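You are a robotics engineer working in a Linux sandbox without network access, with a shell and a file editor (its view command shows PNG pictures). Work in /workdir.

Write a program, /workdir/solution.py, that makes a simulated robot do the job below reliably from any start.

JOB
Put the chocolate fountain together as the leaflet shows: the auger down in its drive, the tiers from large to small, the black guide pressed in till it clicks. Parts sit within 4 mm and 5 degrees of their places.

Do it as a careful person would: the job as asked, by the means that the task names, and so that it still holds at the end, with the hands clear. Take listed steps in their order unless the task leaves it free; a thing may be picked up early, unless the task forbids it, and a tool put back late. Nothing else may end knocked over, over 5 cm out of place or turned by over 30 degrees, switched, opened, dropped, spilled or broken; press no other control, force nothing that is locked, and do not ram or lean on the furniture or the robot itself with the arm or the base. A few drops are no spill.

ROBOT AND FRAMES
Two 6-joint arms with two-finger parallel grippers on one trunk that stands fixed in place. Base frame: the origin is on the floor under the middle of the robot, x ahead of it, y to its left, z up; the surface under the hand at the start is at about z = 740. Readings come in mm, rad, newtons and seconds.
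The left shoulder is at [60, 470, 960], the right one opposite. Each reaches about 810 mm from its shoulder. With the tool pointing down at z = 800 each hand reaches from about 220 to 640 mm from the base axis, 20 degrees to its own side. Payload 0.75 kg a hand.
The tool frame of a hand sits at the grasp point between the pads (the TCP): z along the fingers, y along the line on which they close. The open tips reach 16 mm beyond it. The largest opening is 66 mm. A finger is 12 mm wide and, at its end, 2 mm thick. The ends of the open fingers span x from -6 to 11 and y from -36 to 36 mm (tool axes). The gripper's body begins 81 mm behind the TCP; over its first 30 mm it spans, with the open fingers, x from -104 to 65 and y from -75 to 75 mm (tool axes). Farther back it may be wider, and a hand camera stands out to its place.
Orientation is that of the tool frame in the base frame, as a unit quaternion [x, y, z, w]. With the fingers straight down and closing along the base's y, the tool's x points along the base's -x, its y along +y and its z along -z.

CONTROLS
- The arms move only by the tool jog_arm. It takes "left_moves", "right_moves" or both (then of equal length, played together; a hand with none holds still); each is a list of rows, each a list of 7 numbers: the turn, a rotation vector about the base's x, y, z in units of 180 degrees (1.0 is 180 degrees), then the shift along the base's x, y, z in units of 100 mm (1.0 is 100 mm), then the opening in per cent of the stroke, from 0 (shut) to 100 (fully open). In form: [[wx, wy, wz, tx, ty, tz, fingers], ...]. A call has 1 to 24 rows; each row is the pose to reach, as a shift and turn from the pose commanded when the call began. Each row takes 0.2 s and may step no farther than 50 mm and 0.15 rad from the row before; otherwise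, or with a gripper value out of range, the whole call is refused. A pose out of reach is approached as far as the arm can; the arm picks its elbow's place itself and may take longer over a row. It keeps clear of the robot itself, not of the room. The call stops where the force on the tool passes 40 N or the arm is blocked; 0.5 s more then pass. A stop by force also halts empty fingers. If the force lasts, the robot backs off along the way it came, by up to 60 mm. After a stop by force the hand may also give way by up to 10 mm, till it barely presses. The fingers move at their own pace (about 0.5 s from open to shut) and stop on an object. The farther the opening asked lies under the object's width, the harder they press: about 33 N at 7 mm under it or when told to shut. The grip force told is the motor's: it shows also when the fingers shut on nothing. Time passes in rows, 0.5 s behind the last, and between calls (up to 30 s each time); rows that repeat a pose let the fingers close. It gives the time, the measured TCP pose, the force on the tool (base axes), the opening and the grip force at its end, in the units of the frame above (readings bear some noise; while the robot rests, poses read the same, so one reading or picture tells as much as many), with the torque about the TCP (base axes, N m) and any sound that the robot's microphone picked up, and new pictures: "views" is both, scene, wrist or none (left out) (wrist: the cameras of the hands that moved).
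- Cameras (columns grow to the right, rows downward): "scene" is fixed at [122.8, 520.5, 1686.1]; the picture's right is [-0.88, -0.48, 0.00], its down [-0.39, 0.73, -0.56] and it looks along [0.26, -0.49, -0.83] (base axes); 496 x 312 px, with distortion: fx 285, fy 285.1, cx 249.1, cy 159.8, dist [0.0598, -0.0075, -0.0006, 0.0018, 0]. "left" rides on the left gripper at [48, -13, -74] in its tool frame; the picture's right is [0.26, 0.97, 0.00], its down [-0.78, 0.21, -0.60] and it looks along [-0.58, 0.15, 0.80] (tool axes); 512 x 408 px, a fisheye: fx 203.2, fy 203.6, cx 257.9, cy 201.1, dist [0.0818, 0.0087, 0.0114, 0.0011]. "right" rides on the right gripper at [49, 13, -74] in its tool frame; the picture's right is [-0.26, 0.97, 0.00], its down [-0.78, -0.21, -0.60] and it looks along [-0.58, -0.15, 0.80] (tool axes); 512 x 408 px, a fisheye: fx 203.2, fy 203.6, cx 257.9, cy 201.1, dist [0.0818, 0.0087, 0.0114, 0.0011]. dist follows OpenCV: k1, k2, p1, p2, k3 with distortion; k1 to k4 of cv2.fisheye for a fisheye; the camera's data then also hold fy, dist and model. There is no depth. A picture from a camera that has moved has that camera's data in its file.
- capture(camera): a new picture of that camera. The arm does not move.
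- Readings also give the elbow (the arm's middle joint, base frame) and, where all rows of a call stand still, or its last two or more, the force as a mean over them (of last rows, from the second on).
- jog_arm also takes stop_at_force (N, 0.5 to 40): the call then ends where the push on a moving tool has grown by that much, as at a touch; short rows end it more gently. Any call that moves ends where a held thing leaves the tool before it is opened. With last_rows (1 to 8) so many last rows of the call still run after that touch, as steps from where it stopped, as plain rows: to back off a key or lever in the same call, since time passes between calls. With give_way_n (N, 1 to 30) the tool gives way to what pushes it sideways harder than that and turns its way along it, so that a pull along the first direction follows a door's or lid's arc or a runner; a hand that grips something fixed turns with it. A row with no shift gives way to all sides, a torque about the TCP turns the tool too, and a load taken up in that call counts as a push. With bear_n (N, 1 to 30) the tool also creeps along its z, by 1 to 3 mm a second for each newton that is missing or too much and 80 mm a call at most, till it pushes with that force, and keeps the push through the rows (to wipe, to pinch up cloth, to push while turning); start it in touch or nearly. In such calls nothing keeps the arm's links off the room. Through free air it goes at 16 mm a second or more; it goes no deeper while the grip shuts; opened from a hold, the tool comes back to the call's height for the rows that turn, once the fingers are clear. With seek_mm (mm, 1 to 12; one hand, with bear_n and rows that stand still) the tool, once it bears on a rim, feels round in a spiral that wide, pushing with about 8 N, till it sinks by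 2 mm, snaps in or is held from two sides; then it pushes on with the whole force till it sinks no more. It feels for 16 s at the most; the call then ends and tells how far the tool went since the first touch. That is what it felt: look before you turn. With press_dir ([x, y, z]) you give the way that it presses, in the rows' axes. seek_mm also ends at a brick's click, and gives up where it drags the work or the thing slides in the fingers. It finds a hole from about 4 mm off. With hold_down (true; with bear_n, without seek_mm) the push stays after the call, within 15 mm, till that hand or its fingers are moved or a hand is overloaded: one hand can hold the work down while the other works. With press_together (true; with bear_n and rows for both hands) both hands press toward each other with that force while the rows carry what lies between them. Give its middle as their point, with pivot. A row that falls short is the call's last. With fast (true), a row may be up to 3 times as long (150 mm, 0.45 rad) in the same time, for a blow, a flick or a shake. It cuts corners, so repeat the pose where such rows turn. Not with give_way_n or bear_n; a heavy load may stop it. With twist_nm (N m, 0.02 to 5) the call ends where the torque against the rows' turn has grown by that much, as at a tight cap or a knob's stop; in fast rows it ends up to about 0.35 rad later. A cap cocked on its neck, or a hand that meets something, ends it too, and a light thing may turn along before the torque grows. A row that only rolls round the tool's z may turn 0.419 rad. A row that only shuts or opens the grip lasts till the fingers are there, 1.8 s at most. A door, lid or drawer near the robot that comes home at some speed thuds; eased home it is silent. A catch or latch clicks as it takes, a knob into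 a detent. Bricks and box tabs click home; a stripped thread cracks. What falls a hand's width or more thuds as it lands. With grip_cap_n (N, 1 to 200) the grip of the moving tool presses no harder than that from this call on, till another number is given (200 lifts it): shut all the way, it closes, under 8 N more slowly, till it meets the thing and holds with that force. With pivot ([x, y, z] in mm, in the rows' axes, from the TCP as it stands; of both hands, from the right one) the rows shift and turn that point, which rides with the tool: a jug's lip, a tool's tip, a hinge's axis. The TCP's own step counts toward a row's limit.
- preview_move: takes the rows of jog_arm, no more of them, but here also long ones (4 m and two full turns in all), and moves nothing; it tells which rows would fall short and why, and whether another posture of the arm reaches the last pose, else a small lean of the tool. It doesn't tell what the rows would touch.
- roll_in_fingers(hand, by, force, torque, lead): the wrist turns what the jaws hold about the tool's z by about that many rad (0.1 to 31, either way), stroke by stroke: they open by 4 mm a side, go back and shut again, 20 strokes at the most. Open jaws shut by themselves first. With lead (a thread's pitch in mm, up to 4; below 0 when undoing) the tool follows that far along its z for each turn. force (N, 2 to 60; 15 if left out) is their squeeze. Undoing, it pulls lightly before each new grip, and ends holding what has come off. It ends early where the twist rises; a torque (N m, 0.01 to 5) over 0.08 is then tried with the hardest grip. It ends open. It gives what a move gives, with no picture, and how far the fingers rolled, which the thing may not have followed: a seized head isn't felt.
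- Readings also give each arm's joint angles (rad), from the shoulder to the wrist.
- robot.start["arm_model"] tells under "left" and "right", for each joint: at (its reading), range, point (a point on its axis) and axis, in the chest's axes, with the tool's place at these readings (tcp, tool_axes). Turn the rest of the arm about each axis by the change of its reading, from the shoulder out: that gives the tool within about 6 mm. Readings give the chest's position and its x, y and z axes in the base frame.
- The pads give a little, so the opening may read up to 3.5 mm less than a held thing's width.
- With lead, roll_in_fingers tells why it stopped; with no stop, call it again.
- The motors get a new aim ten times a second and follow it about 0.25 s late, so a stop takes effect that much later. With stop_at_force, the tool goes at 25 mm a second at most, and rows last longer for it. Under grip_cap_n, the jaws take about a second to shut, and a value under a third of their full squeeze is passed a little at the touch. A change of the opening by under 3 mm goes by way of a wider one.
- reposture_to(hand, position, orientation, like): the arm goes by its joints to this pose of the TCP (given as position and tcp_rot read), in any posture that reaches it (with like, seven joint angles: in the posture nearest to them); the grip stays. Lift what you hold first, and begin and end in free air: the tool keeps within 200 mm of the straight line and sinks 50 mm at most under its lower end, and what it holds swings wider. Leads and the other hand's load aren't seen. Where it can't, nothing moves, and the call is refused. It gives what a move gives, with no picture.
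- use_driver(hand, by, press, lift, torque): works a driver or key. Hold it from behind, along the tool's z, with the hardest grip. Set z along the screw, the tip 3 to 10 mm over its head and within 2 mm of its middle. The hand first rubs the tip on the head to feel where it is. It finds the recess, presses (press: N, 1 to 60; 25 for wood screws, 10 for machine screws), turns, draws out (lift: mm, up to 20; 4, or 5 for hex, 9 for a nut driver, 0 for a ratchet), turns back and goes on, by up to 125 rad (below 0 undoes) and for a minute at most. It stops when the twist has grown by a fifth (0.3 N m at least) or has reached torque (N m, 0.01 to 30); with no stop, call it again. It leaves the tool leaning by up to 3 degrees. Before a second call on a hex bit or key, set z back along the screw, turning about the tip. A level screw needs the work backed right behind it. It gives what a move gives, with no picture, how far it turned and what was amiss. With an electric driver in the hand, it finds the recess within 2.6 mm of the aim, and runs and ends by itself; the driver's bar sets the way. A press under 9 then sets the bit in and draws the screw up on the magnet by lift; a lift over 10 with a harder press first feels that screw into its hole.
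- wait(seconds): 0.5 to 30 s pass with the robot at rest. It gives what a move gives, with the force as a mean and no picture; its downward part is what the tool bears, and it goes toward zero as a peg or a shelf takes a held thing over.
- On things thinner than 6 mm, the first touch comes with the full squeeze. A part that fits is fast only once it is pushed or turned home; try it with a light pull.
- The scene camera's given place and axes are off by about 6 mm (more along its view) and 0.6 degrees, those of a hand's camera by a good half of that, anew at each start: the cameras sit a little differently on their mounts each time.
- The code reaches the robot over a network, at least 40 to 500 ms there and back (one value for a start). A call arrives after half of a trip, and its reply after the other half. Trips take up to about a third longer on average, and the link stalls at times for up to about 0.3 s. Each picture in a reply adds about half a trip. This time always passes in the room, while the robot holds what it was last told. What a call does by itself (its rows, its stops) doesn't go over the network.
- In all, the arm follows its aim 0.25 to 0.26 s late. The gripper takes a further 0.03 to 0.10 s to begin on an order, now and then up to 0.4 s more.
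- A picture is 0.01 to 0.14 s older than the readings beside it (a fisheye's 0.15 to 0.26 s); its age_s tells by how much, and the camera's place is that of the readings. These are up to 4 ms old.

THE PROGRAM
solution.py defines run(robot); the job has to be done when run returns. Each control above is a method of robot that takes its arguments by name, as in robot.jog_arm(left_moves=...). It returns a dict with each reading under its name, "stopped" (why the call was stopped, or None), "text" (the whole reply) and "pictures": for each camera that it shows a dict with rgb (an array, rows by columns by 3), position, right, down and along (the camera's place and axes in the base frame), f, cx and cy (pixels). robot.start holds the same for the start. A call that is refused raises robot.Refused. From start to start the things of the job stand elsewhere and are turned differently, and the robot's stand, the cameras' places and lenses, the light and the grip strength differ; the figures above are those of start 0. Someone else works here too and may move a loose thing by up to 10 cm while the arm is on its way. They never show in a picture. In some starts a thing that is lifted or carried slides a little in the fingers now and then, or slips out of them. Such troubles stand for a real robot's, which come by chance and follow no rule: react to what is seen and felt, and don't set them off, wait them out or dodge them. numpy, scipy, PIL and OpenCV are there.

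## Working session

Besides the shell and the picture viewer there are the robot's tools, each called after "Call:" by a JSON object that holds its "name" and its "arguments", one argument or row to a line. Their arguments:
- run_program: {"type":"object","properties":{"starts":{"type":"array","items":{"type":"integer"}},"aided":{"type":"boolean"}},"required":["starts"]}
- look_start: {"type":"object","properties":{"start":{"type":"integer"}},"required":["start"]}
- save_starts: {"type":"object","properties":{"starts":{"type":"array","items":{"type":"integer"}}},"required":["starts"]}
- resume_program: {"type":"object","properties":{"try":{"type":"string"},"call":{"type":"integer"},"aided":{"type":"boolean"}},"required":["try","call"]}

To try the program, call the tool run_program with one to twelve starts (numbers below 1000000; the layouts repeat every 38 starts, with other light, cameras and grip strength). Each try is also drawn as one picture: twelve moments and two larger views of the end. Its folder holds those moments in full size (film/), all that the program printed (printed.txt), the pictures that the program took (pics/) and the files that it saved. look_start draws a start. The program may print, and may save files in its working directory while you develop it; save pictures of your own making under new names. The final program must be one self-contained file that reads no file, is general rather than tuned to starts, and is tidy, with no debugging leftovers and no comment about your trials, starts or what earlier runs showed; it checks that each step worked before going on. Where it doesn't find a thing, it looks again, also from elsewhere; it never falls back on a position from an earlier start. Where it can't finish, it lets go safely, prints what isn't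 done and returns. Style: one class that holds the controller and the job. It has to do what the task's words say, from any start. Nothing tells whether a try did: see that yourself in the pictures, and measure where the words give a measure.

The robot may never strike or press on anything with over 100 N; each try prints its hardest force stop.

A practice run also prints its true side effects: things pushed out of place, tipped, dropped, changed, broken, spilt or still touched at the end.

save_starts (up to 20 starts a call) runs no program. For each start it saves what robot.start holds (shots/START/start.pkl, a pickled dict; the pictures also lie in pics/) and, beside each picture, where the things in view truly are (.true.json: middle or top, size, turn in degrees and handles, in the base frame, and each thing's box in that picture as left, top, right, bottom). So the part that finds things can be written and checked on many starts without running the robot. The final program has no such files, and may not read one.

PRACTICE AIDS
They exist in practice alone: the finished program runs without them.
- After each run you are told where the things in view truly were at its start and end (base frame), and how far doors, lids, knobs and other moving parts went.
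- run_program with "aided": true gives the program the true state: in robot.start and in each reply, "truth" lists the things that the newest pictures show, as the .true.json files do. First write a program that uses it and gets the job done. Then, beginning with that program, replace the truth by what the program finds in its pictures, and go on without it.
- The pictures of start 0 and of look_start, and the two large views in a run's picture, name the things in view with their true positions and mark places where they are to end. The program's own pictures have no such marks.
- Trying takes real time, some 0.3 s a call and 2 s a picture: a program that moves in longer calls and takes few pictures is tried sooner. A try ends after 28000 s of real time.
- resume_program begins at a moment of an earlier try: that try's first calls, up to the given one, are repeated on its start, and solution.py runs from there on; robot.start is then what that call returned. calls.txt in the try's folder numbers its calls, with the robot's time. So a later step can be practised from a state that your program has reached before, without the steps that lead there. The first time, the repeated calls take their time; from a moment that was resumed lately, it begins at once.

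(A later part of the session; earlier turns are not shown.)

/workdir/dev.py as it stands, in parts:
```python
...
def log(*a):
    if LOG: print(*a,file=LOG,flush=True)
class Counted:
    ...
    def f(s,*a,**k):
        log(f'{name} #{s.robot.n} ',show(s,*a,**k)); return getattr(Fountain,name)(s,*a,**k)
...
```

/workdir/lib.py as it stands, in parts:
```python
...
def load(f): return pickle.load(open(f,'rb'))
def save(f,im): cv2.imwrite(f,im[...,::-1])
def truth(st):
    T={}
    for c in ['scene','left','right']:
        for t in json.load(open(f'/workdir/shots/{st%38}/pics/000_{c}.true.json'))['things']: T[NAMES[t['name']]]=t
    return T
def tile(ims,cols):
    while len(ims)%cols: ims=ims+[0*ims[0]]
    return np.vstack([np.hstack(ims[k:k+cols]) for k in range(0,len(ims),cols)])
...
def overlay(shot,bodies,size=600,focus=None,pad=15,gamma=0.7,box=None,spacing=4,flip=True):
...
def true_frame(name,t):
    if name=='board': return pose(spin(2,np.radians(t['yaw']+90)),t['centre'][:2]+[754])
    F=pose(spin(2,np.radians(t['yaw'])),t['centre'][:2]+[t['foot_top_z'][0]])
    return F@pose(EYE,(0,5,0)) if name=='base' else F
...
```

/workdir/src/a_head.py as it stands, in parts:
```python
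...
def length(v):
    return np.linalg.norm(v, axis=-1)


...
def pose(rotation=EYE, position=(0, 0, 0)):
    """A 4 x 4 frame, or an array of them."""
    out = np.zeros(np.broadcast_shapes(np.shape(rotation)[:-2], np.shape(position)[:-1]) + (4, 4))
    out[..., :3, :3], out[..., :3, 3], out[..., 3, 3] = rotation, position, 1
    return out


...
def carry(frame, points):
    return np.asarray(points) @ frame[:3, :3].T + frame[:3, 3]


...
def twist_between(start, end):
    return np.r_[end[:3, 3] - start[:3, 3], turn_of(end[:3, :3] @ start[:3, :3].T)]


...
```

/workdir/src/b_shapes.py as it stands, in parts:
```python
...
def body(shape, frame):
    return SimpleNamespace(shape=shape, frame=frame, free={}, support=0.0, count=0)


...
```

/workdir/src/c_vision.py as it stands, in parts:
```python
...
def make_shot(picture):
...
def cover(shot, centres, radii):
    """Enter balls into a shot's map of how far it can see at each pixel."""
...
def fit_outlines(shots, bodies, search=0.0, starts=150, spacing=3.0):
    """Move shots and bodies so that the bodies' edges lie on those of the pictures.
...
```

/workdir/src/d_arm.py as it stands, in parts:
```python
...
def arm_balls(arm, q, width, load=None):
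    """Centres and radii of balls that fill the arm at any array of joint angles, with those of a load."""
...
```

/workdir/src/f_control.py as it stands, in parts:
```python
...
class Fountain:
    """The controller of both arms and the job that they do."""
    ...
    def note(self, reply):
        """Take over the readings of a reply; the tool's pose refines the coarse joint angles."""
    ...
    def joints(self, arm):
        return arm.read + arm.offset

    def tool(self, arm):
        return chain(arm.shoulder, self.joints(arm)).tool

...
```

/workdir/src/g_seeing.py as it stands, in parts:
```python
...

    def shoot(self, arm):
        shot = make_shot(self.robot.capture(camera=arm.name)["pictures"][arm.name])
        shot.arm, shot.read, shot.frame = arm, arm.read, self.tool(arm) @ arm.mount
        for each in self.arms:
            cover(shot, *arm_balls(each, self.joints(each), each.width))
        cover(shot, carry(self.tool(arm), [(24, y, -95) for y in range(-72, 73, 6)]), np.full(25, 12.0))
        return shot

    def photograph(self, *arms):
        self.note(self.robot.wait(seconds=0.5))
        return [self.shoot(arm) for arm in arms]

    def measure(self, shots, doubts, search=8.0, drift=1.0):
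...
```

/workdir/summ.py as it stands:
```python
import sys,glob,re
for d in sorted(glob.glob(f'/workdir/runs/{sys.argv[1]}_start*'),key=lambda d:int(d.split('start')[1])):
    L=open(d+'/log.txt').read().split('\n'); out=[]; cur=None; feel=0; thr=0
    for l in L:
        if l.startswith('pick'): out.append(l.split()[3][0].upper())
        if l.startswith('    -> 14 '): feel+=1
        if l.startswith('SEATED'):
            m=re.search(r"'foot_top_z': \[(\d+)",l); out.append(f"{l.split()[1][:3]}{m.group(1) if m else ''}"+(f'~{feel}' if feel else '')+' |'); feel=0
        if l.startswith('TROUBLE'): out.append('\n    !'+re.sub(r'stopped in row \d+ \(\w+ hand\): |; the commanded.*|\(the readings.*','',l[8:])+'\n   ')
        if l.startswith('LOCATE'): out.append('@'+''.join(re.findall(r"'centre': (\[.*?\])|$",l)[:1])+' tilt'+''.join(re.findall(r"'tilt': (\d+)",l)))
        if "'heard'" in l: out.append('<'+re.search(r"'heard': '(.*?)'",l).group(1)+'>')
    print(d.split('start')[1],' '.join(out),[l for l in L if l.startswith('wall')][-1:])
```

Call:
{"name": "run_program", "arguments": {
  "starts": [38,1,4,6,8,9,10,11,12,13,14,15],
  "aided": true
}}

```text
start 38: the program ran to its end; ended at 933 s after 489 calls; force stops 0; side effects: none; picture: runs/024_start38/film.png
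truly, at the start (base frame, mm): fountain base middle [554.0, 87.0, 802.0], turned -89.0 degrees; fountain basin middle [559.0, 366.0, 773.0], turned 155.0 degrees; fountain column middle [656.0, -197.0, 846.0], turned -173.0 degrees; fountain auger middle [557.0, -228.0, 861.0], turned -89.0 degrees; large tier middle [398.0, -258.0, 775.0], turned 96.0 degrees; middle tier middle [349.0, 81.0, 772.0], turned -112.0 degrees; small tier middle [341.0, -101.0, 771.0], turned 159.0 degrees; fountain crown middle [355.0, 387.0, 768.0], turned 10.0 degrees; auger guide middle [372.0, 297.0, 771.0], turned -134.0 degrees; walnut serving board middle [474.0, 85.0, 747.0], turned -89.0 degrees; auger holder middle [557.0, -228.0, 776.0], turned -89.0 degrees
truly, at the end (base frame, mm): fountain base middle [554.0, 87.0, 802.0], turned -89.0 degrees; fountain basin middle [560.0, 87.0, 848.0], turned 143.0 degrees; fountain column middle [560.0, 86.0, 924.0], turned -177.0 degrees; large tier middle [560.0, 86.0, 903.0], turned 158.0 degrees; middle tier middle [560.0, 87.0, 945.0], turned -81.0 degrees; small tier middle [560.0, 87.0, 984.0], turned -179.0 degrees; fountain crown middle [560.0, 86.0, 1019.0], turned 61.0 degrees; auger guide middle [562.0, 83.0, 1031.0], turned -59.0 degrees
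ALL DONE
wall 713 cpu 48

start 1: the program ran to its end; ended at 922 s after 518 calls; force stops 0; side effects: none; picture: runs/024_start1/film.png
truly, at the start (base frame, mm): fountain base middle [510.0, 182.0, 802.0], turned 2.0 degrees; fountain basin middle [553.0, 395.0, 773.0], turned 83.0 degrees; fountain column middle [631.0, -247.0, 846.0], turned -31.0 degrees; fountain auger middle [546.0, -212.0, 861.0], turned -89.0 degrees; large tier middle [403.0, -247.0, 775.0], turned 166.0 degrees; middle tier middle [348.0, -61.0, 772.0], turned 79.0 degrees; small tier middle [359.0, 230.0, 771.0], turned -89.0 degrees; fountain crown middle [296.0, 410.0, 768.0], turned -47.0 degrees; auger guide middle [389.0, 65.0, 771.0], turned 150.0 degrees; walnut serving board middle [466.0, 102.0, 747.0], turned -89.0 degrees; auger holder middle [546.0, -212.0, 776.0], turned -89.0 degrees
truly, at the end (base frame, mm): fountain base middle [510.0, 182.0, 802.0], turned 2.0 degrees; fountain basin middle [510.0, 187.0, 848.0], turned 59.0 degrees; fountain column middle [511.0, 187.0, 924.0], turned 16.0 degrees; large tier middle [511.0, 187.0, 903.0], turned -103.0 degrees; middle tier middle [510.0, 187.0, 945.0], turned 113.0 degrees; small tier middle [511.0, 188.0, 984.0], turned -118.0 degrees; fountain crown middle [511.0, 187.0, 1019.0], turned 3.0 degrees; auger guide middle [507.0, 188.0, 1031.0], turned 160.0 degrees
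auger: the fingers closed to 22 mm on the auger
ALL DONE
wall 681 cpu 56

start 4: the program ran to its end; ended at 415 s after 240 calls; force stops 0; side effects: fount auger is still touched; picture: runs/024_start4/film.png
truly, at the start (base frame, mm): fountain base middle [517.0, 103.0, 802.0], turned -90.0 degrees; fountain basin middle [489.0, 417.0, 773.0], turned -139.0 degrees; fountain column middle [608.0, -52.0, 846.0], turned 167.0 degrees; fountain auger middle [510.0, -212.0, 861.0], turned -90.0 degrees; large tier middle [353.0, -225.0, 775.0], turned 169.0 degrees; middle tier middle [359.0, -64.0, 772.0], turned 2.0 degrees; small tier middle [339.0, 97.0, 771.0], turned -83.0 degrees; fountain crown middle [291.0, 436.0, 768.0], turned 74.0 degrees; auger guide middle [543.0, -13.0, 771.0], turned -18.0 degrees; walnut serving board middle [438.0, 104.0, 747.0], turned -90.0 degrees; auger holder middle [510.0, -212.0, 776.0], turned -90.0 degrees
truly, at the end (base frame, mm): fountain base middle [517.0, 103.0, 802.0], turned -90.0 degrees; fountain basin middle [523.0, 104.0, 848.0], turned 173.0 degrees; fountain column middle [523.0, 104.0, 924.0], turned 178.0 degrees; fountain auger middle [334.0, -7.0, 1006.0], turned -25.0 degrees; large tier middle [353.0, -225.0, 775.0], turned 169.0 degrees; middle tier middle [359.0, -64.0, 772.0], turned 2.0 degrees; small tier middle [339.0, 97.0, 771.0], turned -83.0 degrees; fountain crown middle [291.0, 436.0, 768.0], turned 74.0 degrees; auger guide middle [543.0, -13.0, 771.0], turned -18.0 degrees; walnut serving board middle [438.0, 104.0, 747.0], turned -90.0 degrees; auger holder middle [510.0, -210.0, 776.0], turned -91.0 degrees
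auger: the fingers closed to 18 mm on the auger
auger: the fingers closed to 17 mm on the auger
auger: the fingers closed to 19 mm on the auger
auger: the fingers closed to 26 mm on the auger
auger: the fingers closed to 18 mm on the auger
FAILED auger
wall 328 cpu 41

start 6: the program ran to its end; ended at 882 s after 431 calls; force stops 0; side effects: none; picture: runs/024_start6/film.png
truly, at the start (base frame, mm): fountain base middle [548.0, 21.0, 802.0], turned -90.0 degrees; fountain basin middle [570.0, 229.0, 773.0], turned -82.0 degrees; fountain column middle [495.0, -109.0, 846.0], turned 171.0 degrees; fountain auger middle [542.0, -294.0, 861.0], turned -90.0 degrees; large tier middle [374.0, -328.0, 775.0], turned -32.0 degrees; middle tier middle [373.0, -81.0, 772.0], turned -1.0 degrees; small tier middle [348.0, 72.0, 771.0], turned 32.0 degrees; fountain crown middle [319.0, 217.0, 768.0], turned -112.0 degrees; auger guide middle [515.0, -212.0, 771.0], turned -62.0 degrees; walnut serving board middle [469.0, 21.0, 747.0], turned -90.0 degrees; auger holder middle [542.0, -294.0, 776.0], turned -90.0 degrees
truly, at the end (base frame, mm): fountain base middle [548.0, 20.0, 802.0], turned -90.0 degrees; fountain basin middle [554.0, 21.0, 848.0], turned -110.0 degrees; fountain column middle [555.0, 20.0, 924.0], turned -178.0 degrees; large tier middle [556.0, 20.0, 903.0], turned -82.0 degrees; middle tier middle [556.0, 20.0, 945.0], turned -39.0 degrees; small tier middle [555.0, 20.0, 984.0], turned 82.0 degrees; fountain crown middle [555.0, 20.0, 1019.0], turned -37.0 degrees; auger guide middle [559.0, 20.0, 1031.0], turned -5.0 degrees; auger holder middle [542.0, -294.0, 776.0], turned -90.0 degrees
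ALL DONE
wall 653 cpu 39

start 8: the program ran to its end; ended at 869 s after 490 calls; force stops 0; side effects: none; picture: runs/024_start8/film.png
truly, at the start (base frame, mm): fountain base middle [516.0, 69.0, 802.0], turned 4.0 degrees; fountain basin middle [543.0, 312.0, 773.0], turned -11.0 degrees; fountain column middle [316.0, 53.0, 846.0], turned 81.0 degrees; fountain auger middle [574.0, -237.0, 861.0], turned -87.0 degrees; large tier middle [438.0, -272.0, 775.0], turned 72.0 degrees; middle tier middle [369.0, -83.0, 772.0], turned 92.0 degrees; small tier middle [331.0, 169.0, 771.0], turned -85.0 degrees; fountain crown middle [352.0, 401.0, 768.0], turned 55.0 degrees; auger guide middle [336.0, 250.0, 771.0], turned -166.0 degrees; walnut serving board middle [483.0, 73.0, 747.0], turned -87.0 degrees; auger holder middle [574.0, -238.0, 776.0], turned -87.0 degrees
truly, at the end (base frame, mm): fountain base middle [516.0, 68.0, 802.0], turned 4.0 degrees; fountain basin middle [516.0, 74.0, 848.0], turned -26.0 degrees; fountain column middle [516.0, 74.0, 924.0], turned 67.0 degrees; large tier middle [517.0, 74.0, 903.0], turned 52.0 degrees; middle tier middle [517.0, 74.0, 945.0], turned 117.0 degrees; small tier middle [516.0, 74.0, 984.0], turned -155.0 degrees; fountain crown middle [517.0, 74.0, 1019.0], turned 91.0 degrees; auger guide middle [516.0, 70.0, 1031.0], turned -102.0 degrees
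basin: the basin is not where it was expected
large: the right arm was stopped: stopped in row 11 (right hand): the held thing left the tool; the commanded pose is now the measured one
ALL DONE
wall 659 cpu 42

start 9: the program ran to its end; ended at 797 s after 479 calls; force stops 0; side effects: none; picture: runs/024_start9/film.png
truly, at the start (base frame, mm): fountain base middle [551.0, 10.0, 802.0], turned -90.0 degrees; fountain basin middle [561.0, 250.0, 773.0], turned 147.0 degrees; fountain column middle [636.0, -136.0, 846.0], turned 131.0 degrees; fountain auger middle [547.0, -305.0, 861.0], turned -90.0 degrees; large tier middle [362.0, -357.0, 775.0], turned -101.0 degrees; middle tier middle [388.0, -99.0, 772.0], turned -102.0 degrees; small tier middle [336.0, 207.0, 771.0], turned -21.0 degrees; fountain crown middle [333.0, 314.0, 768.0], turned -125.0 degrees; auger guide middle [410.0, 66.0, 771.0], turned 101.0 degrees; walnut serving board middle [471.0, 10.0, 747.0], turned -90.0 degrees; auger holder middle [547.0, -305.0, 776.0], turned -90.0 degrees
truly, at the end (base frame, mm): fountain base middle [551.0, 10.0, 802.0], turned -90.0 degrees; fountain basin middle [557.0, 10.0, 848.0], turned 152.0 degrees; fountain column middle [557.0, 9.0, 924.0], turned 155.0 degrees; large tier middle [557.0, 10.0, 903.0], turned -11.0 degrees; middle tier middle [557.0, 9.0, 945.0], turned -138.0 degrees; small tier middle [557.0, 9.0, 984.0], turned -105.0 degrees; fountain crown middle [557.0, 10.0, 1019.0], turned 141.0 degrees; auger guide middle [557.0, 13.0, 1031.0], turned 86.0 degrees; auger holder middle [547.0, -305.0, 776.0], turned -90.0 degrees
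basin: the basin is not where it was expected
ALL DONE
wall 642 cpu 38

start 10: the program ran to its end; ended at 957 s after 502 calls; force stops 0; side effects: none; picture: runs/024_start10/film.png
truly, at the start (base frame, mm): fountain base middle [567.0, 23.0, 802.0], turned -105.0 degrees; fountain basin middle [548.0, 391.0, 773.0], turned 98.0 degrees; fountain column middle [643.0, -177.0, 846.0], turned 40.0 degrees; fountain auger middle [540.0, -216.0, 861.0], turned -91.0 degrees; large tier middle [356.0, -202.0, 775.0], turned -91.0 degrees; middle tier middle [393.0, -50.0, 772.0], turned -91.0 degrees; small tier middle [454.0, 201.0, 771.0], turned 125.0 degrees; fountain crown middle [369.0, 411.0, 768.0], turned -30.0 degrees; auger guide middle [331.0, 131.0, 771.0], turned -171.0 degrees; auger holder middle [540.0, -216.0, 776.0], turned -91.0 degrees; walnut serving board middle [471.0, 101.0, 747.0], turned -91.0 degrees
truly, at the end (base frame, mm): fountain base middle [567.0, 23.0, 802.0], turned -105.0 degrees; fountain basin middle [572.0, 21.0, 848.0], turned 95.0 degrees; fountain column middle [572.0, 21.0, 924.0], turned 31.0 degrees; large tier middle [572.0, 21.0, 903.0], turned -148.0 degrees; middle tier middle [572.0, 21.0, 945.0], turned -66.0 degrees; small tier middle [572.0, 22.0, 984.0], turned 157.0 degrees; fountain crown middle [572.0, 21.0, 1019.0], turned -133.0 degrees; auger guide middle [574.0, 18.0, 1031.0], turned -71.0 degrees
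basin: the left arm was stopped: stopped in row 13 (left hand): the held thing left the tool; the commanded pose is now the measured one
middle: the left arm was stopped: stopped in row 9 (left hand): the held thing left the tool; the commanded pose is now the measured one
ALL DONE
wall 714 cpu 38

start 11: the program ran to its end; ended at 759 s after 432 calls; force stops 0; side effects: none; picture: runs/024_start11/film.png
truly, at the start (base frame, mm): fountain base middle [512.0, -30.0, 802.0], turned 62.0 degrees; fountain basin middle [493.0, 248.0, 773.0], turned -6.0 degrees; fountain column middle [354.0, -193.0, 846.0], turned 174.0 degrees; fountain auger middle [490.0, -294.0, 861.0], turned -91.0 degrees; large tier middle [347.0, -360.0, 775.0], turned -66.0 degrees; middle tier middle [314.0, -39.0, 772.0], turned 169.0 degrees; small tier middle [290.0, 161.0, 771.0], turned -34.0 degrees; fountain crown middle [301.0, 337.0, 768.0], turned -33.0 degrees; auger guide middle [363.0, 61.0, 771.0], turned 40.0 degrees; auger holder middle [490.0, -294.0, 776.0], turned -91.0 degrees; walnut serving board middle [420.0, 22.0, 747.0], turned -91.0 degrees
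truly, at the end (base frame, mm): fountain base middle [512.0, -30.0, 802.0], turned 62.0 degrees; fountain basin middle [507.0, -28.0, 848.0], turned -2.0 degrees; fountain column middle [507.0, -28.0, 924.0], turned -148.0 degrees; large tier middle [507.0, -27.0, 903.0], turned -94.0 degrees; middle tier middle [508.0, -28.0, 945.0], turned 151.0 degrees; small tier middle [508.0, -28.0, 984.0], turned 23.0 degrees; fountain crown middle [508.0, -27.0, 1019.0], turned 32.0 degrees; auger guide middle [511.0, -25.0, 1031.0], turned 42.0 degrees; auger holder middle [490.0, -294.0, 776.0], turned -91.0 degrees
ALL DONE
wall 598 cpu 36

start 12: the program ran to its end; ended at 863 s after 509 calls; force stops 0; side effects: none; picture: runs/024_start12/film.png
truly, at the start (base frame, mm): fountain base middle [519.0, 133.0, 802.0], turned -90.0 degrees; fountain basin middle [490.0, 348.0, 773.0], turned -90.0 degrees; fountain column middle [562.0, -54.0, 846.0], turned -37.0 degrees; fountain auger middle [513.0, -182.0, 861.0], turned -90.0 degrees; large tier middle [370.0, -258.0, 775.0], turned 73.0 degrees; middle tier middle [385.0, -50.0, 772.0], turned -87.0 degrees; small tier middle [296.0, 274.0, 771.0], turned -59.0 degrees; fountain crown middle [343.0, 435.0, 768.0], turned 26.0 degrees; auger guide middle [521.0, 14.0, 771.0], turned -159.0 degrees; walnut serving board middle [439.0, 133.0, 747.0], turned -90.0 degrees; auger holder middle [513.0, -182.0, 776.0], turned -90.0 degrees
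truly, at the end (base frame, mm): fountain base middle [519.0, 133.0, 802.0], turned -90.0 degrees; fountain basin middle [524.0, 133.0, 848.0], turned -100.0 degrees; fountain column middle [524.0, 133.0, 924.0], turned 15.0 degrees; large tier middle [524.0, 133.0, 903.0], turned 83.0 degrees; middle tier middle [524.0, 133.0, 945.0], turned -68.0 degrees; small tier middle [524.0, 133.0, 984.0], turned 13.0 degrees; fountain crown middle [523.0, 133.0, 1019.0], turned -67.0 degrees; auger guide middle [524.0, 129.0, 1031.0], turned -85.0 degrees
ALL DONE
wall 642 cpu 42

start 13: the program ran to its end; ended at 961 s after 554 calls; force stops 0; side effects: none; picture: runs/024_start13/film.png
truly, at the start (base frame, mm): fountain base middle [580.0, 195.0, 802.0], turned -89.0 degrees; fountain basin middle [493.0, 502.0, 773.0], turned 1.0 degrees; fountain column middle [587.0, 44.0, 846.0], turned 151.0 degrees; fountain auger middle [581.0, -120.0, 861.0], turned -89.0 degrees; large tier middle [442.0, -212.0, 775.0], turned -86.0 degrees; middle tier middle [404.0, 37.0, 772.0], turned 89.0 degrees; small tier middle [426.0, 290.0, 771.0], turned -162.0 degrees; fountain crown middle [329.0, 428.0, 768.0], turned 48.0 degrees; auger guide middle [363.0, 134.0, 771.0], turned 80.0 degrees; auger holder middle [581.0, -120.0, 776.0], turned -89.0 degrees; walnut serving board middle [501.0, 193.0, 747.0], turned -89.0 degrees
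truly, at the end (base frame, mm): fountain base middle [580.0, 194.0, 802.0], turned -89.0 degrees; fountain basin middle [586.0, 194.0, 848.0], turned -6.0 degrees; fountain column middle [587.0, 194.0, 924.0], turned 128.0 degrees; large tier middle [587.0, 193.0, 903.0], turned -22.0 degrees; middle tier middle [587.0, 193.0, 945.0], turned 91.0 degrees; small tier middle [587.0, 194.0, 984.0], turned -119.0 degrees; fountain crown middle [587.0, 194.0, 1019.0], turned -29.0 degrees; auger guide middle [589.0, 197.0, 1031.0], turned 62.0 degrees
basin: the basin is not where it was expected
auger: the auger does not slide on
ALL DONE
wall 788 cpu 46

start 14: the program ran to its end; ended at 879 s after 486 calls; force stops 0; side effects: none; picture: runs/024_start14/film.png
truly, at the start (base frame, mm): fountain base middle [566.0, 85.0, 802.0], turned -168.0 degrees; fountain basin middle [527.0, 356.0, 773.0], turned 91.0 degrees; fountain column middle [577.0, -284.0, 846.0], turned -141.0 degrees; fountain auger middle [548.0, -205.0, 861.0], turned -90.0 degrees; large tier middle [394.0, -250.0, 775.0], turned -19.0 degrees; middle tier middle [347.0, -13.0, 772.0], turned -38.0 degrees; small tier middle [368.0, 240.0, 771.0], turned -90.0 degrees; fountain crown middle [317.0, 342.0, 768.0], turned -66.0 degrees; auger guide middle [390.0, 125.0, 771.0], turned -178.0 degrees; walnut serving board middle [473.0, 110.0, 747.0], turned -90.0 degrees; auger holder middle [548.0, -205.0, 776.0], turned -90.0 degrees
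truly, at the end (base frame, mm): fountain base middle [566.0, 85.0, 802.0], turned -168.0 degrees; fountain basin middle [568.0, 80.0, 848.0], turned 89.0 degrees; fountain column middle [567.0, 80.0, 924.0], turned -142.0 degrees; large tier middle [568.0, 80.0, 903.0], turned 42.0 degrees; middle tier middle [568.0, 79.0, 945.0], turned -12.0 degrees; small tier middle [568.0, 79.0, 984.0], turned -9.0 degrees; fountain crown middle [567.0, 79.0, 1019.0], turned -3.0 degrees; auger guide middle [565.0, 82.0, 1031.0], turned 135.0 degrees
ALL DONE
wall 668 cpu 46

start 15: the program ran to its end; ended at 764 s after 436 calls; force stops 0; side effects: none; picture: runs/024_start15/film.png
truly, at the start (base frame, mm): fountain base middle [567.0, 219.0, 802.0], turned -87.0 degrees; fountain basin middle [552.0, 507.0, 773.0], turned -154.0 degrees; fountain column middle [631.0, 63.0, 846.0], turned -174.0 degrees; fountain auger middle [581.0, -95.0, 861.0], turned -87.0 degrees; large tier middle [425.0, -140.0, 775.0], turned -119.0 degrees; middle tier middle [395.0, 61.0, 772.0], turned 122.0 degrees; small tier middle [335.0, 209.0, 771.0], turned -165.0 degrees; fountain crown middle [322.0, 505.0, 768.0], turned -111.0 degrees; auger guide middle [438.0, 199.0, 771.0], turned -2.0 degrees; auger holder middle [581.0, -95.0, 776.0], turned -87.0 degrees; walnut serving board middle [487.0, 215.0, 747.0], turned -87.0 degrees
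truly, at the end (base frame, mm): fountain base middle [567.0, 219.0, 802.0], turned -87.0 degrees; fountain basin middle [573.0, 219.0, 848.0], turned 179.0 degrees; fountain column middle [573.0, 219.0, 924.0], turned -133.0 degrees; large tier middle [573.0, 218.0, 903.0], turned -54.0 degrees; middle tier middle [573.0, 218.0, 945.0], turned 125.0 degrees; small tier middle [573.0, 218.0, 984.0], turned 148.0 degrees; fountain crown middle [573.0, 218.0, 1019.0], turned 161.0 degrees; auger guide middle [577.0, 218.0, 1031.0], turned -7.0 degrees; walnut serving board middle [487.0, 215.0, 747.0], turned -87.0 degrees
ALL DONE
wall 597 cpu 36
```

```bash
cd /workdir; python summ.py 024
```

```text
1 L bas829 | R L col832 | R L 
    !auger the fingers closed to 22 mm on the auger
    L aug837 | R L lar883 | L mid927 | L sma967 | L cro1005 | L <snap> gui1014 | ['wall 675 cpu 56']
4 L bas829 | R col832 | R L 
    !auger the fingers closed to 18 mm on the auger
    L 
    !auger the fingers closed to 17 mm on the auger
    L 
    !auger the fingers closed to 19 mm on the auger
    L 
    !auger the fingers closed to 26 mm on the auger
    L 
    !auger the fingers closed to 18 mm on the auger
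    ['wall 155 cpu 11']
6 L bas829 | R col832 | R aug837 | R lar883 | R mid927 | L sma967 | L cro1005 | R <snap> gui1014 | ['wall 648 cpu 39']
8 L 
    !basin the basin is not where it was expected
    @[511.0, 377.0, 773.0] tilt0 L bas829 | L col832 | R aug837 | R 
    !large the right arm was stopped: the held thing left the tool
    @[456.0, -208.0, 775.0] tilt0 R lar883 | L mid927 | L sma967 | L cro1005 | L <snap> gui1014 | ['wall 654 cpu 42']
9 L 
    !basin the basin is not where it was expected
    @[510.0, 300.0, 773.0] tilt0 L bas829 | R col832 | R aug837 | R lar883 | R mid927 | L sma967 | L cro1005 | L <snap> gui1014~1 | ['wall 637 cpu 38']
10 L 
    !basin the left arm was stopped: the held thing left the tool
    @[559.0, 369.0, 773.0] tilt0 L bas829 | R col832 | R aug837 | R lar883 | L 
    !middle the left arm was stopped: the held thing left the tool
    @[394.0, -49.0, 772.0] tilt0 L mid927 | L sma967~1 | L cro1005 | L <snap> gui1014~1 | ['wall 709 cpu 38']
11 L bas829~2 | R col832 | R aug837 | R lar883 | R mid927 | L sma967 | L cro1005 | R <snap> gui1014 | ['wall 593 cpu 36']
12 L bas829 | L col832 | L aug837 | R L lar883 | L mid927 | L sma967 | L cro1005 | R L <snap> gui1014 | ['wall 637 cpu 42']
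13 L 
    !basin the basin is not where it was expected
    @[518.0, 438.0, 773.0] tilt0 L bas829 | L col832 | L 
    !auger the auger does not slide on
    aug837~12 | R L lar883 | L mid927 | L sma967 | L cro1005 | L <snap> gui1014 | ['wall 782 cpu 46']
14 L bas829 | R col832 | R L aug837 | R L lar883 | L mid927 | L sma967 | L cro1005 | L <snap> gui1014 | ['wall 662 cpu 46']
15 L bas829 | L col832 | L aug837 | L lar883 | L mid927 | L sma967 | L cro1005 | L <snap> gui1014 | ['wall 592 cpu 36']
38 L bas829 | R col832 | R L aug837 | R L lar883 | L mid927 | L sma967 | L cro1005 | L <snap> gui1014 | ['wall 708 cpu 48']
```

```bash
cd /workdir; sed -n '/^pick.*auger/,$p' runs/024_start4/log.txt | head -24 | cut -c1-150; echo; sed -n '/^pick.*auger/,/^fit/p' runs/024_start1/log.txt | cut -c1-150
```

```text
pick #123  auger right pitch 80 az -37 at [ 510. -212.  758.]
  look 24 auger 0.75/167 d[ 0.7  2.2 -0. ] tilt[0. 0.]
  look 25 auger 0.73/235 d[-0.2  0.2  0. ] tilt[0. 0.]
  look 26 auger 0.65/212 d[ 0.4 -0.7  0.5] tilt[ 0.  -0.4]
pass_on #140  right
  look 27 auger 0.66/210 d[0.6 0.2 1.1] tilt[-0.6 -0.4]
pick #143  auger left pitch 79 az -127 at [331.    2.2 963.3]
  look 28 auger 0.66/335 d[-2.  -1.3 -4.5] tilt[-0.1 -0. ]
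  look 29 auger 0.71/347 d[-1.5 -1.8 -2.1] tilt[0.3 0.5]
TROUBLE auger the fingers closed to 18 mm on the auger
  look 30 auger 0.68/209 d[ 2.   0.9 -3.3] tilt[-0.8  0.3]
pass_on #164  right
  look 31 auger 0.69/210 d[0.4 1.  0.8] tilt[ 0.2 -0.3]
pick #167  auger left pitch 90 az -135 at [330.    1.4 899.3]
  look 32 auger 0.70/365 d[-0.9 -0.1  0.2] tilt[ 0.7 -0.3]
  look 33 auger 0.71/409 d[ 0.3 -0.3 -0.1] tilt[ 0.7 -0.2]
TROUBLE auger the fingers closed to 17 mm on the auger
  look 34 auger 0.70/209 d[ 0.9  0.  -0.1] tilt[ 0.4 -0.2]
pass_on #186  right
  look 35 auger 0.69/210 d[0.2 0.3 0.5] tilt[0.3 0.2]
pick #189  auger left pitch 80 az -135 at [329.9  -0.9 899.2]
  look 36 auger 0.71/343 d[ 0.1  0.2 -0.2] tilt[0.4 0.1]
  look 37 auger 0.72/350 d[-0.1  0.1 -0.2] tilt[0.5 0.1]
TROUBLE auger the fingers closed to 19 mm on the auger

pick #127  auger right pitch 80 az -29 at [ 546. -212.  758.]
  look 27 auger 0.74/193 d[ 3.5 -1.1  0. ] tilt[0.1 0. ]
  look 28 auger 0.76/250 d[-1.2  0.8 -0. ] tilt[0.1 0. ]
  look 29 auger 0.66/204 d[-1.   0.1  0.2] tilt[0.5 0.3]
pass_on #143  right
  look 30 auger 0.69/206 d[1.4 0.7 3.4] tilt[-0.6  0.1]
pick #146  auger left pitch 70 az -127 at [330.5  89.7 960.8]
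  look 31 auger 0.71/354 d[ 0.4  1.1 -0.7] tilt[-0.8 -0.1]
  look 32 auger 0.71/366 d[-0.1 -0.   0.1] tilt[-0.8 -0.1]
TROUBLE auger the fingers closed to 22 mm on the auger
  look 33 auger 0.69/206 d[0.6 0.  0.2] tilt[-1.1 -0.4]
pass_on #164  right
  look 34 auger 0.66/205 d[-0.5  0.4  0.1] tilt[0.3 0. ]
pick #167  auger left pitch 70 az -128 at [329.1  89.9 958.4]
  look 35 auger 0.70/371 d[-0.1 -0.6 -0.3] tilt[0.4 0.3]
  look 36 auger 0.69/362 d[-0.3 -0.1  0.1] tilt[0.3 0.4]
let_go #178  auger 6.8
  look 37 auger 0.75/190 d[ 1.3 -1.7  0.2] tilt[0.3 0.9]
fit #182  auger left width 6.8
```

```bash
cd /workdir && sed -n '/^fit.*auger/,/SEATED/p' runs/024_start13/log.txt | grep -v "^    -> [4-7] .* [0-9]\{2,3\}\.[0-9 ]\] " | cut -c1-130 | head -50; grep -h "SEATED auger" runs/02[34]*/log.txt | cut -c1-130 | head -3
```

```text
fit #131  auger left width 6.7
  watch True [ -26.3 -272.8   84.8]
  look 26 auger 0.65/414 d[ 2.   4.6 -0.4] tilt[0.  0.5] column 0.75/156 d[ 1.1 -0.1  0. ] tilt[-0.3  0.4]
thread #137  180
  look 27 auger 0.66/447 d[ 0.7  2.9 -0.1] tilt[0.  0.2] column 0.71/156 d[ 0.2 -0.2 -0. ] tilt[-0.3  0.4]
  look 28 auger 0.68/414 d[ 0.2  0.9 -0.3] tilt[0.1 0.6] column 0.70/155 d[-0.1 -0.3  0. ] tilt[-0.2  0.5]
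thread #154  156
  look 29 auger 0.69/398 d[ 0.1  0.3 -0.6] tilt[-0.1  0.4] column 0.70/157 d[ 0. -0. -0.] tilt[-0.1  0.5]
    -> 14 [ -2.1   3.4 162.5] F [ 1.4 -0.7  6. ] w 6.7
    -> 14 [ -1.7   2.9 162.5] F [0.2 1.5 2.6] w 6.7
    -> 14 [ -1.6   3.8 162.2] F [ 3.8 -5.6  7.5] w 6.7
  look 30 auger 0.67/432 d[-2.6 -1.3 -0. ] tilt[0.2 0.9] column 0.72/155 d[-0.1 -0.5  0. ] tilt[-0.4  0.7]
  look 31 auger 0.68/434 d[-0.  -0.1  0.5] tilt[-0.2  1.3] column 0.70/157 d[ 0.1  0.1 -0.1] tilt[-0.2  0.5]
    -> 14 [ -1.7   3.2 162.8] F [ 3.1 -2.7  6.4] w 6.7
    -> 14 [ -2.1   3.1 162.7] F [ 2.3 -2.4  6.1] w 6.7
    -> 14 [ -1.9   2.8 162.6] F [ 2.3 -3.4  6.3] w 6.7
  look 32 auger 0.68/433 d[-2.6 -1.5  0. ] tilt[0.2 1.3] column 0.69/155 d[-0.3 -0.5  0. ] tilt[-0.1  0.8]
  look 33 auger 0.68/426 d[ 0.2  1.3 -0.4] tilt[-0.1  1. ] column 0.67/156 d[-0.  -0.4  0. ] tilt[-0.   1.1]
    -> 14 [ -0.5   2.3 162. ] F [ 2.5 -2.3  4.5] w 6.7
    -> 14 [ -1.7   2.4 162.1] F [1.  1.1 3.4] w 6.7
    -> 14 [ -0.8   3.1 162.2] F [ 5.  -4.   7.5] w 6.7
  look 34 auger 0.66/427 d[-3.3 -1.   0.5] tilt[0.6 1.6] column 0.70/155 d[-0.4 -0.3  0. ] tilt[-0.2  1.3]
  look 35 auger 0.67/429 d[-0.3  0.3  0.2] tilt[0.6 1.5] column 0.66/155 d[ 0.1 -0.2  0. ] tilt[-0.   1.5]
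    -> 14 [ -0.8   3.1 162.7] F [ 1.2 -0.7  3.7] w 6.7
    -> 14 [ -1.5   3.8 162.5] F [ 4.5 -4.9  7.7] w 6.7
    -> 14 [ -1.7   3.3 162.4] F [0.9 0.4 3.4] w 6.7
TROUBLE auger the auger does not slide on
  look 36 auger 0.56/228 d[-2.7 -1.8  0.1] tilt[-0.9  2.8]
fit #209  auger left width 6.7
  watch True [  -4.6 -241.4   42.9]
  look 37 auger 0.60/413 d[-0.2  0.7  2. ] tilt[-0.3  1.1] column 0.77/196 d[ 0.1 -0.6 -0. ] tilt[-0.2  1.7]
thread #214  180
  look 38 auger 0.61/431 d[-1.  -1.2 -0.7] tilt[0.3 2.2] column 0.75/196 d[-0.2 -0.4  0.1] tilt[-0.2  2. ]
  look 39 auger 0.59/440 d[-0.2  0.1  0.5] tilt[0.2 2.1] column 0.73/195 d[ 0.2 -0.3 -0. ] tilt[-0.3  2.3]
thread #226  156
  look 40 auger 0.65/437 d[-0.1 -0.4 -1.3] tilt[0.  2.3] column 0.71/192 d[ 0.  -0.3  0.1] tilt[-0.3  2.4]
thread #235  13
  look 41 auger 0.90/58 d[-1.4 -4.4 -0.6] tilt[0.7 2.2] column 0.66/289 d[-0.2  1.3 -0.1] tilt[-0.2  1.6]
  look 42 auger 0.87/69 d[-1.  -2.1 -1. ] tilt[0.7 2.3] column 0.69/281 d[ 0.1 -0.   0. ] tilt[0.  1.7]
    -> 4 [-1.1 -0.6  5.3] F [-0.8 -0.2  0.2] w 6.7
    -> 4 [-0.9 -0.5  0.1] F [ 1.2 -1.  -0.1] w 6.7
    -> 1 [-0.4  0.8 -0.3] F [-0.1  0.1  3.8] w 7.0
  look 43 auger 0.83/11 d[ 2.1 -1.   0.5] tilt[-0.6  1.6] column 0.67/317 d[-0.2 -0.5  0.1] tilt[0.1 1.9]
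    -> 1 [-1.5  2.4  0.1] F [-1.   3.  -0.8] w 6.7
let_go #269  auger 6.7
  look 44 auger 0.57/46 d[ 1.5 -0.  -0.7] tilt[-1.   1.9]
SEATED auger [ 0.   1.5 -0.7] {'centre': [586.0, 194.0, 940.0], 'tilt': 0, 'foot_top_z': [837.0, 1044.0], 'yaw': -34.0}
SEATED auger [0.6 0.2 0.4] {'centre': [557.0, 36.0, 940.0], 'tilt': 0, 'foot_top_z': [837.0, 1044.0], 'yaw': -16.0}
SEATED auger [-0.7 -0.9  0.3] {'centre': [546.0, 131.0, 940.0], 'tilt': 0, 'foot_top_z': [837.0, 1044.0], 'yaw': 43.0}
SEATED auger [0.  0.7 0.4] {'centre': [530.0, 38.0, 940.0], 'tilt': 0, 'foot_top_z': [837.0, 1044.0], 'yaw': -34.0}
```

```bash
cd /workdir
cat > t1.py <<'EOF'
from lib import *
ims=[]
for k in (3,7):
    d=load(f'/workdir/runs/024_start13/look{k:03d}.pkl')
    ims+=[cv2.resize(s.rgb[::-1,::-1].copy(),None,fx=1,fy=1) for s in d['shots']]
save('v/a.png',tile(ims,3))
EOF
python t1.py
```

```text
(no output)
```

View /workdir/v/a.png

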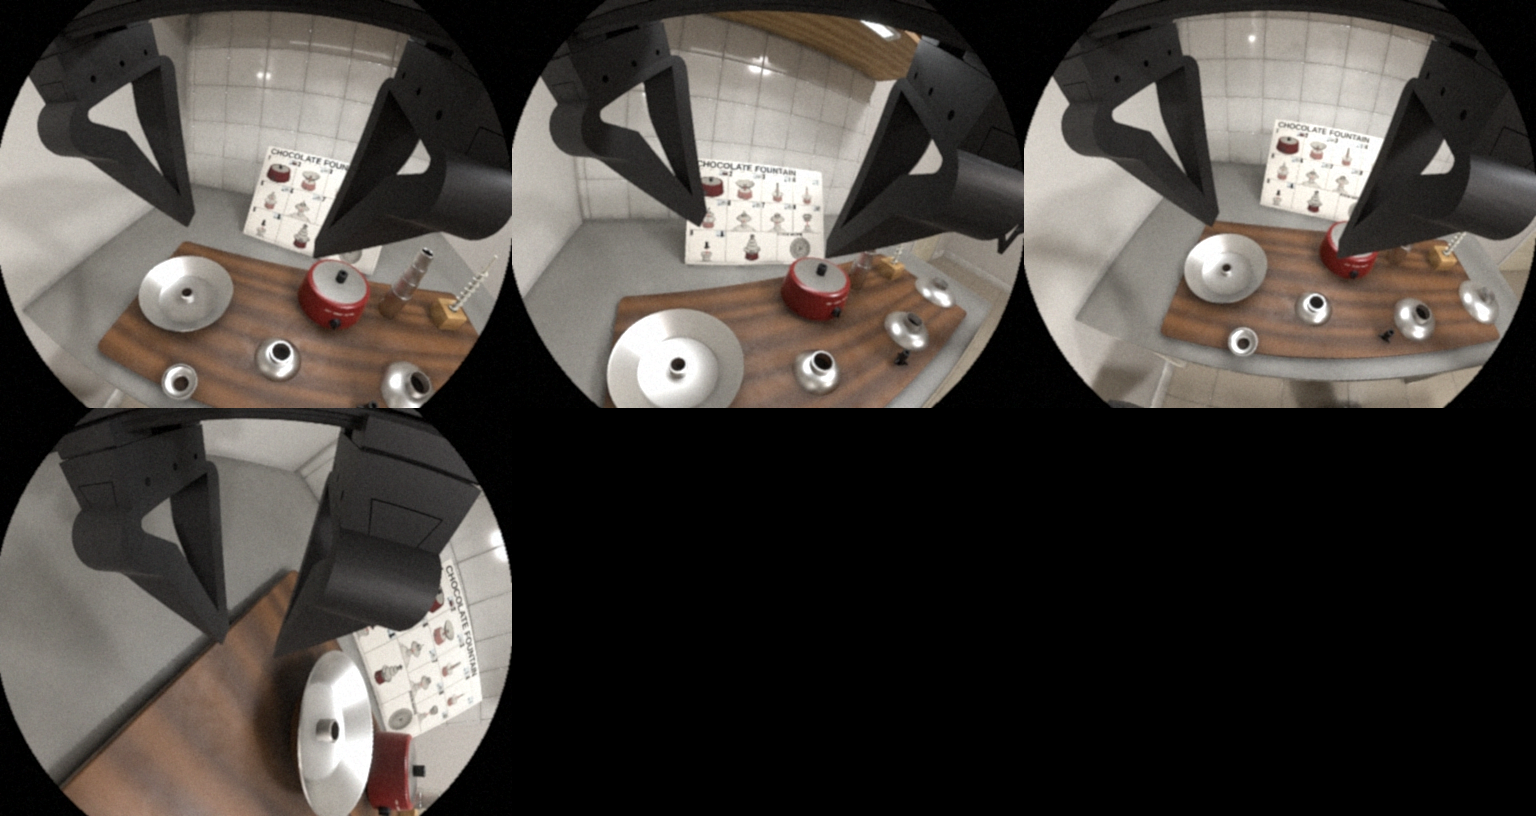

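```bash
cd /workdir && python - <<'EOF'
def sub(f,a,b):
    s=open(f).read(); assert s.count(a)>=1,(f,a); open(f,'w').write(s.replace(a,b,1))
sub('src/g_seeing.py','''    def shoot(self, arm):
        shot = make_shot(self.robot.capture(camera=arm.name)["pictures"][arm.name])
        shot.arm, shot.read, shot.frame = arm, arm.read, self.tool(arm) @ arm.mount
        for each in self.arms:
            cover(shot, *arm_balls(each, self.joints(each), each.width))
        cover(shot, carry(self.tool(arm), [(24, y, -95) for y in range(-72, 73, 6)]), np.full(25, 12.0))
        return shot

    def photograph(self, *arms):
        self.note(self.robot.wait(seconds=0.5))
        return [self.shoot(arm) for arm in arms]
''','''    def shot_of(self, picture, arm=None):
        """A picture just taken by this arm's camera, or by the fixed one, with what the arms hide in it."""
        shot = make_shot(picture)
        if arm:
            shot.arm, shot.read, shot.frame = arm, arm.read, self.tool(arm) @ arm.mount
            cover(shot, carry(self.tool(arm), [(24, y, -95) for y in range(-72, 73, 6)]), np.full(25, 12.0))
        for each in self.arms:
            cover(shot, *arm_balls(each, self.joints(each), each.width))
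        return shot

    def photograph(self, *arms):
        self.note(self.robot.wait(seconds=0.5))
        return [self.shot_of(self.robot.capture(camera=arm.name)["pictures"][arm.name], arm) for arm in arms]
''')
open('src/c_vision.py','a').write('''

def wood_only(shot):
    """A copy of the shot that shows only where it is brown."""
    image = cv2.GaussianBlur(shot.image, (0, 0), 0.7) + 0.002
    warmth = np.log(image[..., 0] / image[..., 2])
    grey = np.percentile(warmth[(shot.depth > 5000) & (image[..., 1] > 0.1)], 35)
    brown = np.clip((warmth - grey - 0.3) / 0.25, 0, 1) * (image[..., 0] < 4 * image[..., 1])
    return SimpleNamespace(**{**vars(shot), "image": cv2.merge([cv2.GaussianBlur(0.2 + 0.3 * brown, (0, 0), 0.8)] * 3)})
''')
EOF
cat > t1.py <<'EOF'
from dev import *
ims=[]; E=[]
for st in range(38):
    S=load(f'shots/{st}/start.pkl'); f=Fountain(SimpleNamespace(start=S)); T=true_frame('board',truth(st)['board'])
    s=wood_only(f.shot_of(S['pictures']['scene']))
    b=body(SHAPES['board'],pose(EYE,(460,100,754))); b.free={'b':np.diag([50,80,0,0,0,.03])}
    fit_outlines([s],[b],45,400)
    tw=twist_between(T,b.frame); E.append(np.r_[tw[:2],np.degrees(tw[5]),b.support*100,b.count,S['left_position'][2],S['right_position'][2],truth(st)['base']['yaw']])
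    if st%4==0 or length(tw[:2])>30:
        s.rgb=((s.image-.2)/.3*200).astype(np.uint8)//2+s.rgb//2; ims.append(overlay(s,[b],400,spacing=8,gamma=1))
print(np.round(E).astype(int).T)
save('v/a.png',tile(ims[:12],4))
EOF
python t1.py
```

```text
[[   7   29    7   -2    6   -7   -3   -6    4  -10  -20   11    0    3    5   -8    7    2   -1  -12    7    7    2    2    5  -11    7    1   -1   13   -6   -5  -17    8    5   15  -11    1]
 [   4   17    4   -3   19  -11    4    6   -2    9   12    3  -11   -7   13   -9  114    9    5    7   57    6    5   10    9    4   -3    4   23    9   -8   -6  -93    1   17   27    2   -2]
 [   1    0   -1    0   -1    0   -1    1    0    0    0    0   -1    0    0    1    0    0    0   -1    0   -1   -1    1    0    1    0    1   -1    0   -1    0   -1    1    0    0    0    0]
 [  67   84   79   63   84   82   69   64   78   62   82   76   58   68   64   63   55   67   75   70   60   69   62   70   59   66   75   77   89   80   64   58   35   66   73   74   73   79]
 [ 135   85  156  145  142   95  176  158  158  117   85  144  149  165  197  151  105  196  180  117  154  198  190  200  111  156  142  173  101  133  141  126  152  155  201  103  149  104]
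 [1032 1049 1063 1062  996 1026 1028 1087 1043  997 1068 1053 1025 1033  998 1072  996 1089 1093 1080 1052  997 1054  997 1090  998 1089 1063  997  996 1109 1121  996  997  996  996  996  996]
 [1078 1043  996 1089 1022 1019 1031  997 1036 1023 1035 1039 1018  995 1059  995 1044  997 1020 1037 1030 1100 1038 1099  996  998  996 1042 1021 1063 1059 1050 1096 1042 1100 1024 1024  997]
 [ -89    2 -135  -77  -90  145  -90  -91    4  -90 -105   62  -90  -89 -168  -87  176  -95  -72  -88  -89   19 -177 -109  -89  -99  -98  119  172  -89 -102    1 -106  137  -89  -90  -90  -90]]
```

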